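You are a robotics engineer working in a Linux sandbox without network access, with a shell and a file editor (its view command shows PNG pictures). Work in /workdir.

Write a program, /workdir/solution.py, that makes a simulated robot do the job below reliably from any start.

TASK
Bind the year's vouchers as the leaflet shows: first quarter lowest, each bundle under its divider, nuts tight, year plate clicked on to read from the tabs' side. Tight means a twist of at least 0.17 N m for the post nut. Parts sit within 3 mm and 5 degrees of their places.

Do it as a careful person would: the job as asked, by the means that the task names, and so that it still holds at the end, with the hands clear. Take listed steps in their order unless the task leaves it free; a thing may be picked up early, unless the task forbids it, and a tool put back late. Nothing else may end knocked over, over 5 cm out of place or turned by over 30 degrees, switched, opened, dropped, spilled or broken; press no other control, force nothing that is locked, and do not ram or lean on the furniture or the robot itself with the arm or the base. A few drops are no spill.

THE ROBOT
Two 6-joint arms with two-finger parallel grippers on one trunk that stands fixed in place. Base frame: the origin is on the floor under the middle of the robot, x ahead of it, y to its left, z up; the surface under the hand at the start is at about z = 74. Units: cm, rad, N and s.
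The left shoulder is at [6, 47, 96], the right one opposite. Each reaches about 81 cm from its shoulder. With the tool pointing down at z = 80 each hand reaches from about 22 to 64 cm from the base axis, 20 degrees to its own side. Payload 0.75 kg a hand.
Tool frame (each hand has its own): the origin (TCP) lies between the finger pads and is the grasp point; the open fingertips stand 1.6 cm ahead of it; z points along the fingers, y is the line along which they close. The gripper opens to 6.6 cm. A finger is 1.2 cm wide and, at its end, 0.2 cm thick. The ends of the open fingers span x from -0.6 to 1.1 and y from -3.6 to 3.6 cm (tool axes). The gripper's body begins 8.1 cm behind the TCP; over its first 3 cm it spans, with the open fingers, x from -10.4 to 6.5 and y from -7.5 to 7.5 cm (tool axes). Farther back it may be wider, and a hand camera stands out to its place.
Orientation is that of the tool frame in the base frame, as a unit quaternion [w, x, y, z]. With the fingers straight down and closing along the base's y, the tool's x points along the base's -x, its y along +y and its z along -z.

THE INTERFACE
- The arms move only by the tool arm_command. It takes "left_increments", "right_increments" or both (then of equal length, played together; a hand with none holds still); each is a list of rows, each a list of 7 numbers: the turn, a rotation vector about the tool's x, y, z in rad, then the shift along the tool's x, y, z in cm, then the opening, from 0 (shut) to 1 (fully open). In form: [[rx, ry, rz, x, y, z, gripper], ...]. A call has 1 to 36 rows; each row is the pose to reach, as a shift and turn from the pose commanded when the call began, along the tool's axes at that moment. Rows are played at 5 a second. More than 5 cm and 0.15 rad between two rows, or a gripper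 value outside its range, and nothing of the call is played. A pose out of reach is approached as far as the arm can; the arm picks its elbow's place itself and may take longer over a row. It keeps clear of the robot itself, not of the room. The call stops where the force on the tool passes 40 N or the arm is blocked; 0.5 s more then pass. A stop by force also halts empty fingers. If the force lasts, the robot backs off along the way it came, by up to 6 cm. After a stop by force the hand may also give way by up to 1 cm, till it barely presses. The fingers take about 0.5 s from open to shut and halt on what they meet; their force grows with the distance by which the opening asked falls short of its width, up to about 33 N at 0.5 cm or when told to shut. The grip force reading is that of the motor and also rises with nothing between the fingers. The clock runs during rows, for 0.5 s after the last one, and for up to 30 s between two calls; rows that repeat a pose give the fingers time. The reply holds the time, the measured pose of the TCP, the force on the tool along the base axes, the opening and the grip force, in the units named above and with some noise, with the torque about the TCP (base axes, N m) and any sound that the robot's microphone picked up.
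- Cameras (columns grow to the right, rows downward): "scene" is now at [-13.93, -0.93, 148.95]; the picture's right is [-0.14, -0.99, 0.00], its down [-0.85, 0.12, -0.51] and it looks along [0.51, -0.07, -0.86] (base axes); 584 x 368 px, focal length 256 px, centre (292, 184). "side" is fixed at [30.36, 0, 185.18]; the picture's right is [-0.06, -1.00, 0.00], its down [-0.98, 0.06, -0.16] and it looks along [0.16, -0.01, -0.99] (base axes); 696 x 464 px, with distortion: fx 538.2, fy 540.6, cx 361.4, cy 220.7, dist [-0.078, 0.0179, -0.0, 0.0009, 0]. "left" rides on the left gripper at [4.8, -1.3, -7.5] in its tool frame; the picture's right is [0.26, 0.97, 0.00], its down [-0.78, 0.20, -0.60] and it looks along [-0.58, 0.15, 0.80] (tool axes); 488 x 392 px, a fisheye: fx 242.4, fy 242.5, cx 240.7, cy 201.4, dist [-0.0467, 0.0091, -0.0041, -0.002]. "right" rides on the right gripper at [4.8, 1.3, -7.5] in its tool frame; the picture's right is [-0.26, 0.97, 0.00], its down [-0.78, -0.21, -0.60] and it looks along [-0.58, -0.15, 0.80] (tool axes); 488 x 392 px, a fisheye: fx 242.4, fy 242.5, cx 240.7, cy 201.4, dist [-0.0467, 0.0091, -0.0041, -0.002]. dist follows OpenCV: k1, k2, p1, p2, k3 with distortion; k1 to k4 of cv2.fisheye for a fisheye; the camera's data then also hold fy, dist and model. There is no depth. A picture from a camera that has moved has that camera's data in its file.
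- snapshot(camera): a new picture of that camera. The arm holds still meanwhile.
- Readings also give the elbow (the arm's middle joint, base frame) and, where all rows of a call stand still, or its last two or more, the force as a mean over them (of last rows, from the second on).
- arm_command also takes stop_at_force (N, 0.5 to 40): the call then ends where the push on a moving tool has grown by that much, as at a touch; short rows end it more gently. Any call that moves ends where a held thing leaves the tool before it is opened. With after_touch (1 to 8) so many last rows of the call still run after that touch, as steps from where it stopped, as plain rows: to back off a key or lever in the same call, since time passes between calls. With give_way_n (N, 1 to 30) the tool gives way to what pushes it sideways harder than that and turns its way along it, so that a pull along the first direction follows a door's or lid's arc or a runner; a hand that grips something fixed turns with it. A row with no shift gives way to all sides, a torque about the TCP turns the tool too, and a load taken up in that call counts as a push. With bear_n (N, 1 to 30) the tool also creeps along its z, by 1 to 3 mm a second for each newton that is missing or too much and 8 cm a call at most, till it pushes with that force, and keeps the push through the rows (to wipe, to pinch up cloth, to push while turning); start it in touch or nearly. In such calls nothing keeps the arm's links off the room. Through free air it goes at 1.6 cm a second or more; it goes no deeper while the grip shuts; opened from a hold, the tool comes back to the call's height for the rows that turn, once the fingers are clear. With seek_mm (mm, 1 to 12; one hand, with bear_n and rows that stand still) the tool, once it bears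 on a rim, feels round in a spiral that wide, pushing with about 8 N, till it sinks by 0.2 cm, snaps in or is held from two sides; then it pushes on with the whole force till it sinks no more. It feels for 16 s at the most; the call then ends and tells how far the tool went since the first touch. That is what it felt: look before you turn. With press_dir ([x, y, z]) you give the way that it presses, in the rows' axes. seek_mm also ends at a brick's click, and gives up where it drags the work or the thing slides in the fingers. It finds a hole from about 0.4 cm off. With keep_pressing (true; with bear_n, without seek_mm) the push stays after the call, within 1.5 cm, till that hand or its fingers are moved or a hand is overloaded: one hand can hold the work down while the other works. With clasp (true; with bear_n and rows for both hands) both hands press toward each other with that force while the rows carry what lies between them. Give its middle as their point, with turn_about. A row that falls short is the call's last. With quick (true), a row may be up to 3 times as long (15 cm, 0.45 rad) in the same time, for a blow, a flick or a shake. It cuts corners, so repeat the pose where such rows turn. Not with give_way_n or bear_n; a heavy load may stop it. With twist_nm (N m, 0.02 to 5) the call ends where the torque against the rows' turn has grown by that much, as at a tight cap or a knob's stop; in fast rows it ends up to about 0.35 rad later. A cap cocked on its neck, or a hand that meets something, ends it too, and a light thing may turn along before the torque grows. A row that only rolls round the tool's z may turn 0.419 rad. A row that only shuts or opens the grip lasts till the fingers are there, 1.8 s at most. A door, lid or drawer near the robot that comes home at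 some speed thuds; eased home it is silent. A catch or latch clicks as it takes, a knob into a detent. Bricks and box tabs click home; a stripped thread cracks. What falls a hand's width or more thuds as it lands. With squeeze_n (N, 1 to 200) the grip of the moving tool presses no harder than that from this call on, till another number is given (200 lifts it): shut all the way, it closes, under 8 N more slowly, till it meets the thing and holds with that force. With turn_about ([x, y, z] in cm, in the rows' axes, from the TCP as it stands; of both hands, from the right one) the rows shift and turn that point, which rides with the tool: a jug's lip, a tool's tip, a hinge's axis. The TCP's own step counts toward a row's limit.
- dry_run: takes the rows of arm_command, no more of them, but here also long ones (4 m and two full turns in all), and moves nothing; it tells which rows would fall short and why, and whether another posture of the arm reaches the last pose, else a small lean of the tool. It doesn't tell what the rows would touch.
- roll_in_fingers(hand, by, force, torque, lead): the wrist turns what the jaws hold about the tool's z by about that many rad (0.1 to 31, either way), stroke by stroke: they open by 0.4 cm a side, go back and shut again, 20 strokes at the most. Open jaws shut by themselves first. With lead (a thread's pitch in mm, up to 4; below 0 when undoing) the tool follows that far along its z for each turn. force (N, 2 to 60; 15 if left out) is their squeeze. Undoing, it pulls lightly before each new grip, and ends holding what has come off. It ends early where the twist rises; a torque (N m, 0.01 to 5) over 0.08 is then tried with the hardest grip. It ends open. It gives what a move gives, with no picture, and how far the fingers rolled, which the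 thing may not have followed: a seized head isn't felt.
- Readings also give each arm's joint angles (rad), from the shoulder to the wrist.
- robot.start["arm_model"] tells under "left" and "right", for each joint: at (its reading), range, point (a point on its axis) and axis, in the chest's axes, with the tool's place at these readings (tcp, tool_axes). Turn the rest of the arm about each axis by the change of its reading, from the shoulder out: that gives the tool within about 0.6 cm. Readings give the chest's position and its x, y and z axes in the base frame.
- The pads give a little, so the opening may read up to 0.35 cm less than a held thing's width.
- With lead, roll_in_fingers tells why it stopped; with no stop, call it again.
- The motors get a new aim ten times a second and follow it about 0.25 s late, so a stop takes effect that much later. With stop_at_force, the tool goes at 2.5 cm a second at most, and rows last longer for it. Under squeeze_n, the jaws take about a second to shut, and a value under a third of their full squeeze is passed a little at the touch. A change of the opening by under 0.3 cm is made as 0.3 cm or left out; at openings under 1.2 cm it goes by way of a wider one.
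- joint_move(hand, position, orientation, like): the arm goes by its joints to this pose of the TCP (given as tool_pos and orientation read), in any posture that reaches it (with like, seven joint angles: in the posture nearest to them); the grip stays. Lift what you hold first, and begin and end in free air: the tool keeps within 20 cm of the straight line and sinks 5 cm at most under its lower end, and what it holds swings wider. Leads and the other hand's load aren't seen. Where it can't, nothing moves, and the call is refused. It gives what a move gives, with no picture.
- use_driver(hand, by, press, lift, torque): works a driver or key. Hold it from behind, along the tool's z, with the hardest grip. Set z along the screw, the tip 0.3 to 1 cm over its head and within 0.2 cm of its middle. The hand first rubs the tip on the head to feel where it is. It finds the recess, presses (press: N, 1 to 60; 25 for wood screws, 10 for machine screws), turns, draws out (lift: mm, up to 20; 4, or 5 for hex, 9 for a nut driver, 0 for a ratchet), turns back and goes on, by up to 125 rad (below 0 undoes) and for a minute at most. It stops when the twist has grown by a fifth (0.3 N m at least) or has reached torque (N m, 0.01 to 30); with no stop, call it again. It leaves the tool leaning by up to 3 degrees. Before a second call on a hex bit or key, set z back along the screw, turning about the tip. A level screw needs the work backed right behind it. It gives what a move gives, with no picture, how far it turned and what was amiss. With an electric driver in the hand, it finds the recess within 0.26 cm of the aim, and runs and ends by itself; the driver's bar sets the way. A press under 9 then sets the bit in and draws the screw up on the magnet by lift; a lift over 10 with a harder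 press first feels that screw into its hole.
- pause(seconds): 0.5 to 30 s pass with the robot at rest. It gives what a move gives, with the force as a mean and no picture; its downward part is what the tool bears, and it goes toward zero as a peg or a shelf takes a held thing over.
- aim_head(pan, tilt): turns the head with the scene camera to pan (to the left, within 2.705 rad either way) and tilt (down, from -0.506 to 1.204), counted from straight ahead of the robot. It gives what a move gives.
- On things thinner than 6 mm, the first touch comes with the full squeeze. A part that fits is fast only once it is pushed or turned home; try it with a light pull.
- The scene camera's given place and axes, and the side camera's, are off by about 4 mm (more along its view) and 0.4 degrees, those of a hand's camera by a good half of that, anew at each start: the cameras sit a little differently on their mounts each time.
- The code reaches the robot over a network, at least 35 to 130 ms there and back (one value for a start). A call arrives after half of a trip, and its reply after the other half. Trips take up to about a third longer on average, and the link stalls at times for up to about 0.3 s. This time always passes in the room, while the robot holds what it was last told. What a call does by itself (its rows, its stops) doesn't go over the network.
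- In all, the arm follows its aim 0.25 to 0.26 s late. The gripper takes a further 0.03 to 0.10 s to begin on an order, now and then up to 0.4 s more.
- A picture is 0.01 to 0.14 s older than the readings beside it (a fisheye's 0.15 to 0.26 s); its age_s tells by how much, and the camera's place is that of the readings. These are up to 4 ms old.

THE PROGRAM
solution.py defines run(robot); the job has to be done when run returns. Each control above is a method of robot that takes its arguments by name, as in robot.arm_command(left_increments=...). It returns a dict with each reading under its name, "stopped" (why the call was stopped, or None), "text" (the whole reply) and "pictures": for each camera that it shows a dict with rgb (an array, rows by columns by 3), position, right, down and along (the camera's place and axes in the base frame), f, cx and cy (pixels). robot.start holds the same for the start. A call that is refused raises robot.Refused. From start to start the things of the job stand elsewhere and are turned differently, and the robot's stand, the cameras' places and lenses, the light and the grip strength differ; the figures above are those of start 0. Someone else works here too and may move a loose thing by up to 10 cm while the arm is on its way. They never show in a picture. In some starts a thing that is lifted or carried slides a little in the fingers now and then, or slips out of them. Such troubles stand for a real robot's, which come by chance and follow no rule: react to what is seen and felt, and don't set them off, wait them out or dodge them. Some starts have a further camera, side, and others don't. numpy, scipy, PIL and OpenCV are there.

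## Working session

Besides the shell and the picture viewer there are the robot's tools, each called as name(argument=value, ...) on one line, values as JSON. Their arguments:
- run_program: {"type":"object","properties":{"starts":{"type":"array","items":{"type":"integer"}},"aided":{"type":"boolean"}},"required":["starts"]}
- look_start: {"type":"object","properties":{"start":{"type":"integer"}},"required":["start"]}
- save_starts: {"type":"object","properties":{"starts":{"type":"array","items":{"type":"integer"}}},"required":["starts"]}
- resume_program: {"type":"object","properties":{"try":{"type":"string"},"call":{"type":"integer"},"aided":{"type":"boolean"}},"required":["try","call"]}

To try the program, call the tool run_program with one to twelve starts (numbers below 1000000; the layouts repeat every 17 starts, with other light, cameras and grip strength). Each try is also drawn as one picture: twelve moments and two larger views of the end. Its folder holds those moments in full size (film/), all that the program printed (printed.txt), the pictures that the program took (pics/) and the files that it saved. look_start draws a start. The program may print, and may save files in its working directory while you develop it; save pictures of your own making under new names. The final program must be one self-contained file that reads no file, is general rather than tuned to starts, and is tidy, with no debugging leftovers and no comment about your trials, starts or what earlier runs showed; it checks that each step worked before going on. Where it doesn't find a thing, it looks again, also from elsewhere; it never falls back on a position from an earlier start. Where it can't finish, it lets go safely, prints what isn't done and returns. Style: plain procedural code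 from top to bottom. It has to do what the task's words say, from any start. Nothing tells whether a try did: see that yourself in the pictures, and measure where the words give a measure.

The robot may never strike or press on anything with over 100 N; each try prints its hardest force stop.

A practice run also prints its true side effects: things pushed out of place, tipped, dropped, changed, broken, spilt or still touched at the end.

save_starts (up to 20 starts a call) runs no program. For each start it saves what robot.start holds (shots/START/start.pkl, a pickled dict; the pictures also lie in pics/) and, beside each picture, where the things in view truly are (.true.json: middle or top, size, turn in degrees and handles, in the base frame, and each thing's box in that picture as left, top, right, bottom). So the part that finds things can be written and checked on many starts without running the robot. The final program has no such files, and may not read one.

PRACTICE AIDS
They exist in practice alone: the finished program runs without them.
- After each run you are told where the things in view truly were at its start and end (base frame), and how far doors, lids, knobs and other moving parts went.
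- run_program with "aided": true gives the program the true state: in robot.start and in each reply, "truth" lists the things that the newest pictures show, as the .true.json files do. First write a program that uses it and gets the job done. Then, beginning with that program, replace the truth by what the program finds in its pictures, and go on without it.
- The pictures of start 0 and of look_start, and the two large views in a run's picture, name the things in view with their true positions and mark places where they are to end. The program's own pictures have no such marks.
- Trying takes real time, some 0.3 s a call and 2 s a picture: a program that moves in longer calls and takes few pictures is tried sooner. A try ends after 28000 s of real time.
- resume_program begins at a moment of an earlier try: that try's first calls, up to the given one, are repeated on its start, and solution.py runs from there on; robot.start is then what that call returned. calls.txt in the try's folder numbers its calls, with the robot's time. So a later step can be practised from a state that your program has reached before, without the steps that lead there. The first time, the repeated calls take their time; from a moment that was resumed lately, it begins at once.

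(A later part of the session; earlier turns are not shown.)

View /workdir/pics/a.png

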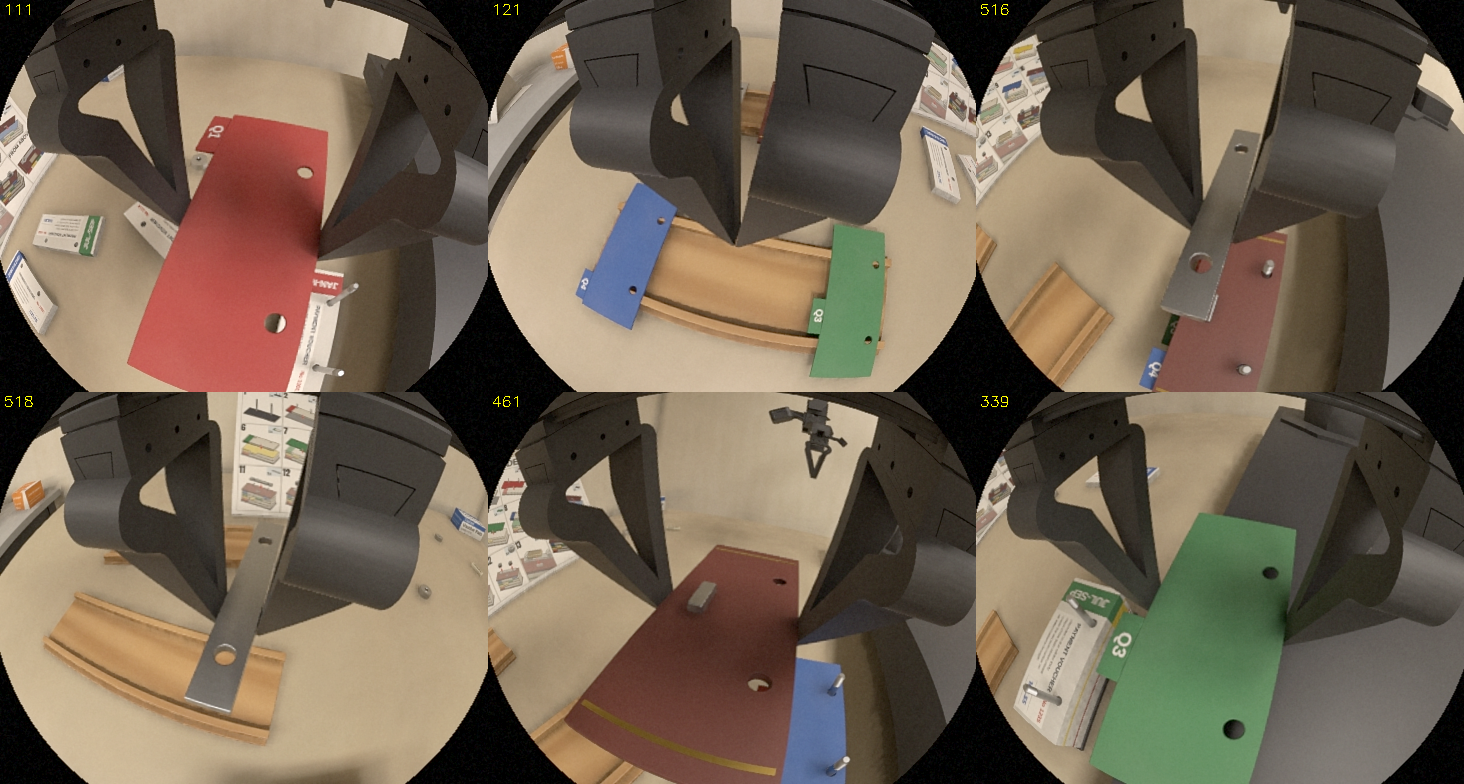

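```bash
cd /workdir; ls; wc -l src/*.py dev/*.py | tail -40; cat build.py
```

```text
build.py
dev
lay.py
pics
runs
shots
solution.py
src
start0
    16 dev/b1.py
    25 dev/b2.py
    10 dev/b3.py
    45 dev/cal.py
    33 dev/cal2.py
    49 dev/cal3.py
     6 dev/data.py
    18 dev/exp1.py
    31 dev/exp2.py
    27 dev/exp3.py
    36 dev/exp4.py
     7 dev/exp5.py
    41 dev/fing.py
   143 dev/fit.py
    13 dev/geo.py
    17 dev/h1.py
    26 dev/kin.py
    28 dev/layouts.py
    13 dev/lf.py
    12 dev/lg.py
  1535 dev/lib.py
    46 dev/logger.py
    17 dev/m1.py
    16 dev/m2.py
    14 dev/mont.py
    22 dev/p1.py
    17 dev/p2.py
    26 dev/r1.py
    22 dev/r2.py
    17 dev/rp.py
     6 dev/sh.py
    35 dev/t1.py
    44 dev/t2.py
    22 dev/t3.py
    22 dev/t4.py
    26 dev/t5.py
    15 dev/t6.py
    74 dev/vis.py
    57 dev/x_base.py
  4399 total
import glob,sys
extra=sys.argv[1:]
src=''.join(open(f).read() for f in sorted(glob.glob('/workdir/src/[0-9]*.py')))
open('/workdir/dev/lib.py','w').write(src)
if extra!=['lib']:
    open('/workdir/solution.py','w').write(src.rstrip()+'\n'+''.join('\n\n'+open(f).read() for f in extra))
```

```bash
cd /workdir; cat src/10_head.py src/20_arm.py
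```

```text
"""Binds the year's vouchers: stacks the parts on the binder's posts, tightens the nuts, clicks the plate on.

Poses are 4x4 matrices, in cm. A part's frame lies in the middle of its top face, with x along it and y
toward its holes. A hand's frame lies between its fingertips, with the tool's axes.
"""
import cv2
import numpy as np
from numpy.linalg import inv, norm
from scipy.ndimage import gaussian_filter1d
from scipy.spatial.transform import Rotation

HANDS = ("left", "right")
SIDE = {"left": 1, "right": -1}

# The arms: link lengths, the bend built into the upper arm, and the fingertips in the tool frame.
UPPER_ARM, FOREARM, WRIST_TO_TCP, ARM_BEND = 30.59, 30.0, 19.97, 0.1957
SHOULDER = {hand: np.array([6.0, 47.0 * SIDE[hand], 96.0]) for hand in HANDS}
REACH, SHOULDER_LIMIT = 59.95, 1.205
BACK_OFF = np.array([0.01, -0.024, -0.022, 0.0, 0.046, 0.02])
GIVE = 0.03     # how far an arm bends unread, for each newton that it presses
FULL_OPENING = 6.6
TIP_AHEAD, TIP_NEAR, TIP_FAR = 1.6, 0.88, -0.09

# The work: heights of the table and the card rests, and each part's length, width and thickness.
TABLE, REST = 74.0, 75.2
CLEAR = 86.0
STAND_EDGE, STAND_TOP, LEAFLET_WIDTH = 18.5, 79.5, 45.0
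COLOURS = ("red", "yellow", "green", "blue")
SIZE = {"back": (14.6, 6.0, 0.4), "cover": (14.6, 5.8, 0.4), "bar": (11.0, 1.6, 0.5),
        "first nut": (2.5, 2.5, 1.3), "second nut": (2.5, 2.5, 1.3), "plate": (4.4, 2.0, 0.9),
        "red bundle": (14.0, 5.7, 1.1), "yellow bundle": (14.0, 5.7, 1.4),
        "green bundle": (14.0, 5.7, 1.0), "blue bundle": (14.0, 5.7, 1.3),
        **{colour + " divider": (14.0, 5.7, 0.2) for colour in COLOURS}}
LAYERS = [colour + kind for colour in COLOURS for kind in (" bundle", " divider")] + ["cover", "bar"]
NUTS = ("first nut", "second nut")
TAB_X = {"red": -5.1, "yellow": -1.7, "green": 1.7, "blue": 5.1}
POSTS = ((-3.5, 1.8), (3.5, 1.8))
POST_HEIGHT, POST_RADIUS, TIP_RADIUS, HOLE_RADIUS = 7.8, 0.29, 0.2, 0.375
DBG = []
STUD_Y = -1.55

# The strokes of the year's digits on the plate, and where each digit stands.
DIGITS = {"2": [(-0.29, 0.3), (-0.2, 0.43), (0, 0.49), (0.2, 0.43), (0.27, 0.27), (0.2, 0.08), (-0.2, -0.27), (-0.29, -0.48), (0.3, -0.48)],
          "0": [(0.29 * np.cos(a), 0.5 * np.sin(a) * (1 + 0.2 * np.cos(a) ** 2)) for a in np.linspace(0, 2 * np.pi, 17)],
          "6": [(0.25, 0.37), (0.05, 0.49), (-0.17, 0.42), (-0.28, 0.15), (-0.28, -0.2), (-0.18, -0.44), (0.02, -0.5), (0.22, -0.42),
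                (0.3, -0.2), (0.22, 0.02), (0.03, 0.08), (-0.24, -0.04)]}
YEAR = (("2", -1.42), ("0", -0.5), ("2", 0.39), ("6", 1.3))

# Colours as log brightness, log red/green and log blue/green, less those of the table.
PALETTE = {"table": (0, 0, 0), "shade": (-0.5, 0.02, -0.03), "wood": (-0.25, 0.25, -0.22),
           "white": (0.25, -0.07, 0.14), "black": (-0.85, -0.07, 0.18),
           "maroon": (-0.84, 0.45, 0.08), "red": (-0.44, 0.83, 0.12), "yellow": (-0.1, 0.04, -0.87),
           "green": (-0.44, -0.6, -0.21), "blue": (-0.35, -0.39, 0.67)}
SHADES = list(PALETTE) + ["dark", "finger", "metal", "grey"]

# How far a fit may stray from its guess: for a part known to lie level at its height, and for any other.
LEVEL = (0.002, 0.002, 2, 10, 10, 0.03)
LOOSE = (0.2, 0.2, 2, 10, 10, 2)

# Where each hand looks from at first: distance and bearing from the shoulder, height, twist and lean.
LOOKOUTS = ((30, 0.0, 93, 0.0, 0.0), (50, -0.15, 92, 0.3, 0.15), (55, 0.3, 90, -0.2, 0.25), (34, 0.45, 92, 0.4, 0.0),
            (53, 0.68, 92, 0.2, 0.1), (53, 1.1, 91, -0.7, 0.0), (37, 1.0, 93, -0.2, -0.1))

ROBOT = None
ARM = {}        # per hand: calibration, commanded pose, latest reading
PLACE = {}      # per part: where it was last seen
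RESTS = []      # where cards lay on their rests
LEAFLET = []    # the middle of the leaflet's foot
STACK = []      # the parts that are on the binder
MARKS = []      # resting parts that serve to calibrate the arms, each with its sightings


class Trouble(Exception):
    """A step that did not work."""


# ---------------------------------------------------------------- geometry

def frame(rotation=np.eye(3), position=(0, 0, 0)):
    pose = np.eye(4)
    pose[:3, :3], pose[:3, 3] = rotation, position
    return pose


def turn(axis, angle):
    c, s = np.cos(angle), np.sin(angle)
    i, j = (axis + 1) % 3, (axis + 2) % 3
    rotation = np.eye(3)
    rotation[i, i], rotation[i, j], rotation[j, i], rotation[j, j] = c, -s, s, c
    return rotation


def flat(x=0.0, y=0.0, z=0.0, yaw=0.0):
    return frame(turn(2, yaw), (x, y, z))


def from_vector(vector):
    return frame(Rotation.from_rotvec(vector[:3]).as_matrix(), vector[3:])


def to_vector(pose):
    return np.r_[Rotation.from_matrix(pose[:3, :3]).as_rotvec(), pose[:3, 3]]


def apply(pose, points):
    return np.asarray(points, float) @ pose[:3, :3].T + pose[:3, 3]


def yaw_of(pose):
    return np.arctan2(pose[1, 0] - pose[0, 1], pose[0, 0] + pose[1, 1])


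def tilt_of(pose):
    return np.arccos(np.clip(pose[2, 2], -1, 1))


def levelled(pose, z=None):
    return flat(pose[0, 3], pose[1, 3], pose[2, 3] if z is None else z, yaw_of(pose))


def raised(pose, height):
    return flat(z=height) @ pose


def at_height(pose, z):
    return raised(pose, z - pose[2, 3])


def apart(a, b):
    """The distance and the angle between two poses."""
    step = to_vector(inv(a) @ b)
    return norm(step[3:]), norm(step[:3])


def wrapped(angle):
    return (angle + np.pi) % (2 * np.pi) - np.pi


def pointing_down(yaw=0.0, lean=0.0, roll=0.0):
    """A hand that points down with its camera behind it, and leans forward about its closing line."""
    return frame(turn(2, yaw) @ turn(0, roll) @ turn(1, -lean) @ np.diag([-1.0, 1.0, -1.0]))


TCP_TO_TIP = flat(z=TIP_AHEAD)
CAMERA_MOUNT = {"left": from_vector([-0.5437, -0.4186, 1.2633, 4.77, -1.265, -7.5 - TIP_AHEAD]),
                "right": from_vector([-0.4483, -0.5822, 1.7584, 4.77, 1.265, -7.5 - TIP_AHEAD])}


# ---------------------------------------------------------------- kinematics

def chain(hand, joints):
    """The fingertips' pose, and a point on each joint's axis with that axis."""
    waist = turn(2, joints[0])
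    fore = waist @ turn(1, joints[1] + joints[2])
    rolled = fore @ turn(2, joints[3])
    tool = rolled @ turn(1, joints[4]) @ turn(2, joints[5])
    elbow = SHOULDER[hand] + UPPER_ARM * (waist @ turn(1, joints[1] + ARM_BEND))[:, 2]
    wrist = elbow + FOREARM * fore[:, 2]
    pivots = np.array([SHOULDER[hand], SHOULDER[hand], elbow, wrist, wrist, wrist])
    axes = np.array([waist[:, 2], waist[:, 1], waist[:, 1], fore[:, 2], rolled[:, 1], tool[:, 2]])
    return frame(tool, wrist + (WRIST_TO_TCP + TIP_AHEAD) * tool[:, 2]), pivots, axes


def wrist_of(hand, pose):
    return pose[:3, 3] - (WRIST_TO_TCP + TIP_AHEAD) * pose[:3, 2] - SHOULDER[hand]


def solve_joints(hand, pose):
    wrist = wrist_of(hand, pose)
    waist = np.arctan2(wrist[1], wrist[0])
    bend = np.arccos(np.clip((wrist @ wrist - UPPER_ARM ** 2 - FOREARM ** 2) / (2 * UPPER_ARM * FOREARM), -1, 1))
    upper = np.arctan2(norm(wrist[:2]), wrist[2]) - np.arctan2(FOREARM * np.sin(bend), UPPER_ARM + FOREARM * np.cos(bend))
    rest = (turn(2, waist) @ turn(1, upper + bend)).T @ pose[:3, :3]
    return np.array([waist, upper - ARM_BEND, bend + ARM_BEND, np.arctan2(rest[1, 2], rest[0, 2]),
                     np.arccos(np.clip(rest[2, 2], -1, 1)), np.arctan2(rest[2, 1], -rest[2, 0])])


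def base_error(hand):
    shoulder = frame(position=SHOULDER[hand])
    return shoulder @ from_vector(ARM[hand]["errors"][6:]) @ inv(shoulder)


def true_pose(hand, joints=None):
    """Where the fingertips truly are when the joints read so."""
    joints = ARM[hand]["joints"] if joints is None else joints
    return base_error(hand) @ chain(hand, joints + ARM[hand]["errors"][:6])[0]


def joints_for(hand, pose):
    """What the joints read when the fingertips truly are at this pose."""
    joints = solve_joints(hand, inv(base_error(hand)) @ pose) - ARM[hand]["errors"][:6]
    joints[5] = wrapped(joints[5])
    return joints


def overreach(hand, pose):
    """How far the wrist would be beyond what the arm's length and the shoulder's range allow."""
    wrist = wrist_of(hand, inv(base_error(hand)) @ pose)
    radius = np.sqrt(max(REACH ** 2 - wrist[2] ** 2, 0))
    if -20 < wrist[2] < 5:
        upper = SHOULDER_LIMIT + ARM_BEND + ARM[hand]["errors"][1]
        radius = min(radius, UPPER_ARM * np.sin(upper) + np.sqrt(FOREARM ** 2 - (UPPER_ARM * np.cos(upper) - wrist[2]) ** 2))
    return norm(wrist[:2]) - radius


def reachable(hand, pose, spare=0.0):
    if overreach(hand, pose) > -spare:
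        return False
    joints = joints_for(hand, pose)
    return joints[2] < 2.3 and abs(joints[3]) < 1.5 and 0.35 < joints[4] < 2.0 and abs(joints[5]) < 2.95 - 0.15 * spare


def within_reach(hand, pose):
    """The pose, drawn in toward the shoulder as far as it has to be."""
    outward = wrist_of(hand, pose)[:2]
    return flat(*(-max(overreach(hand, pose), 0) * outward / norm(outward))) @ pose


# ---------------------------------------------------------------- motion

def take_readings(reply):
    """Notes each arm's joints, refined by the tool's pose, which is read more finely."""
    for hand in HANDS:
        w, x, y, z = reply[hand + "_orientation"]
        joints = np.delete(reply[hand + "_joint angles"], 2) * np.where([1, 0, 0, 1, 0, 1], -SIDE[hand], 1)
        tips, pivots, axes = chain(hand, joints)
        tool = tips @ inv(TCP_TO_TIP)
        miss = np.r_[(Rotation.from_quat([x, y, z, w]) * Rotation.from_matrix(tool[:3, :3].T)).as_rotvec(),
                     (reply[hand + "_tool_pos"] - tool[:3, 3]) / 6, np.zeros(6)]
        slopes = np.vstack([axes.T, np.cross(axes, tool[:3, 3] - pivots).T / 6, np.eye(6)])
        ARM[hand].update(joints=joints + np.linalg.lstsq(slopes, miss, rcond=None)[0], gap=reply[hand + "_finger_gap"],
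                         force=np.array(reply[hand + "_force"]))
    return reply


def lose_aim(hand):
    """Notes that the robot has changed the commanded pose by itself."""
    ARM[hand].update(aim=ARM[hand]["joints"].copy(), aim_known=False)


def regain_aim(hand):
    """Makes the commanded pose known again by naming it outright. The hand must be in free air."""
    arm = ARM[hand]
    tool = chain(hand, arm["joints"])[0] @ inv(TCP_TO_TIP)
    x, y, z, w = Rotation.from_matrix(tool[:3, :3]).as_quat().tolist()
    arm["aim"] = arm["joints"].copy()
    try:
        take_readings(ROBOT.joint_move(hand=hand, position=tool[:3, 3].tolist(), orientation=[w, x, y, z]))
        arm["aim_known"] = True
    except ROBOT.Refused:
        pass


def play(hand, aims, rest=2, **options):
    """Commands these joint angles one after the other. Returns the last reply."""
    arm = ARM[hand]
    aims = [np.maximum(aim, (-9, -9, ARM_BEND + 0.24, -9, -9, -9)) for aim in list(aims) + [aims[-1]] * rest]
    while aims:
        batch, aims = aims[:36], aims[36:]
        origin = inv(chain(hand, arm["aim"])[0] @ inv(TCP_TO_TIP))
        rows = [[*to_vector(origin @ chain(hand, aim)[0] @ inv(TCP_TO_TIP)).tolist(), arm["opening"]] for aim in batch]
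        reply = take_readings(ROBOT.arm_command(**{hand + "_increments": rows}, **options))
        arm["aim"] = batch[-1].copy()
        if reply["stopped"] or "commanded pose" in reply["text"]:
            lose_aim(hand)
            if reply["stopped"] and not {"stop_at_force", "twist_nm"} & set(options):
                raise Trouble(f"the {hand} arm was stopped: {reply['stopped']}")
            break
    return reply


def follow(hand, path, **options):
    """Moves along these true poses, keeping the lead that the command needs over the soft joints."""
    arm = ARM[hand]
    lead = np.clip(arm["aim"] - arm["joints"], -0.05, 0.05)
    return play(hand, [joints_for(hand, within_reach(hand, pose)) + lead for pose in path], **options)


def line(start, goal, step):
    """Poses along the straight way, no farther apart than the step."""
    distance, angle = apart(start, goal)
    count = int(max(distance / step, angle / (0.04 * step))) + 1
    change = to_vector(inv(start) @ goal)
    return [start @ from_vector(change * (i + 1) / count) for i in range(count)]


def glide(hand, goal, stride=1.5):
    """Goes straight to the goal, correcting its course after each stride."""
    for pose in line(true_pose(hand), goal, stride):
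        follow(hand, line(true_pose(hand), pose, 0.3 * stride))


def lower(hand, goal):
    """Glides down to the goal, and on till friction has let the hand come as low or something bears it."""
    glide(hand, goal)
    for _ in range(3):
        if true_pose(hand)[2, 3] > goal[2, 3] + 0.12 and ARM[hand]["force"][2] < 5:
            follow(hand, line(true_pose(hand), goal, 0.2))


def settle(hand, goal, tolerance=0.1):
    """Comes down on a near goal again and again, so that friction acts alike each time, till it is met."""
    arm = ARM[hand]
    follow(hand, line(true_pose(hand), raised(goal, 1.5), 1.5) + [raised(goal, z) for z in (0.9, 0.4, 0.15, 0)])
    for attempt in range(14):
        pose = true_pose(hand)
        swing, shift = to_vector(goal @ inv(pose))[:3], goal[:3, 3] - pose[:3, 3]
        if norm(shift[:2]) + 2 * abs(swing[2]) < tolerance * (1 + attempt / 14) and abs(shift[2]) < 0.1 + tolerance / 2 and norm(swing) < 0.02:
            return
        swing[:2] *= norm(swing[:2]) > 0.012
        gain, aim = 1.0 if attempt < 2 else 0.6, chain(hand, arm["aim"])[0]
        aim = solve_joints(hand, frame(Rotation.from_rotvec(gain * swing).as_matrix() @ aim[:3, :3], aim[:3, 3] + gain * shift))
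        play(hand, [aim + share * BACK_OFF for share in (0.6, 1, 1, 0.7, 0.4, 0.2, 0.1, 0)])
    if apart(true_pose(hand), goal)[0] > 0.2 + 2 * tolerance:
        raise Trouble(f"the {hand} hand does not come to its place")


def rise(hand, z=CLEAR):
    """Goes straight up till the fingertips are this high."""
    for _ in range(3):
        pose = true_pose(hand)
        if pose[2, 3] < z - 0.7:
            follow(hand, line(pose, at_height(pose, z), 1.0))


def travel(hand, goal):
    """Goes over everything to a goal in free air, swinging round the shoulder and keeping a load level."""
    rise(hand)
    if not ARM[hand]["aim_known"]:
        regain_aim(hand)
    start, goal = true_pose(hand), within_reach(hand, goal)
    change = joints_for(hand, goal) - ARM[hand]["joints"]
    spin = change[0] - change[5]
    spin += wrapped(yaw_of(goal @ inv(start)) - spin)
    lean = Rotation.from_matrix(start[:3, :3].T @ turn(2, -spin) @ goal[:3, :3]).as_rotvec()
    ends = [wrist_of(hand, pose) for pose in (start, goal)]
    ends = np.array([[norm(wrist[:2]), np.arctan2(wrist[1], wrist[0]), pose[2, 3]] for wrist, pose in zip(ends, (start, goal))])
    length = norm((ends[1] - ends[0]) * [1, 75, 1]) + 22 * norm(lean)
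    count = int(max(length / 2.8, (abs(spin) + norm(lean)) / 0.075)) + 3
    path = []
    for share in (1 - np.cos(np.pi * np.arange(1, count + 1) / count)) / 2:
        radius, bearing, z = ends[0] + share * (ends[1] - ends[0])
        rotation = turn(2, share * spin) @ start[:3, :3] @ Rotation.from_rotvec(share * lean).as_matrix()
        place = SHOULDER[hand] + radius * turn(2, bearing)[:, 0] + (WRIST_TO_TCP + TIP_AHEAD) * rotation[:, 2]
        path.append(frame(rotation, (place[0], place[1], z)))
    follow(hand, path)


def set_grip(hand, gap, squeeze=None):
    """Opens or shuts the fingers. Returns the gap that they come to."""
    ARM[hand]["opening"] = float(np.clip(gap / FULL_OPENING, 0, 1))
    play(hand, [ARM[hand]["aim"]], rest=5 if gap == 0 else 2, **({"squeeze_n": squeeze} if squeeze else {}))
    return ARM[hand]["gap"]


def park(hand):
    home = flat(30, 47 * SIDE[hand], 94) @ pointing_down()
    if apart(true_pose(hand), home)[0] > 4:
        travel(hand, home)


def wake(robot):
    global ROBOT
    ROBOT = robot
    for record in (PLACE, RESTS, LEAFLET, STACK, MARKS):
        record.clear()
    for hand in HANDS:
        ARM[hand] = {"errors": np.zeros(12), "mount": CAMERA_MOUNT[hand], "opening": 1.0, "table colours": [],
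                     "lens": robot.start["pictures"][hand]}
    take_readings(robot.start)
    for hand in HANDS:
        lose_aim(hand)
```

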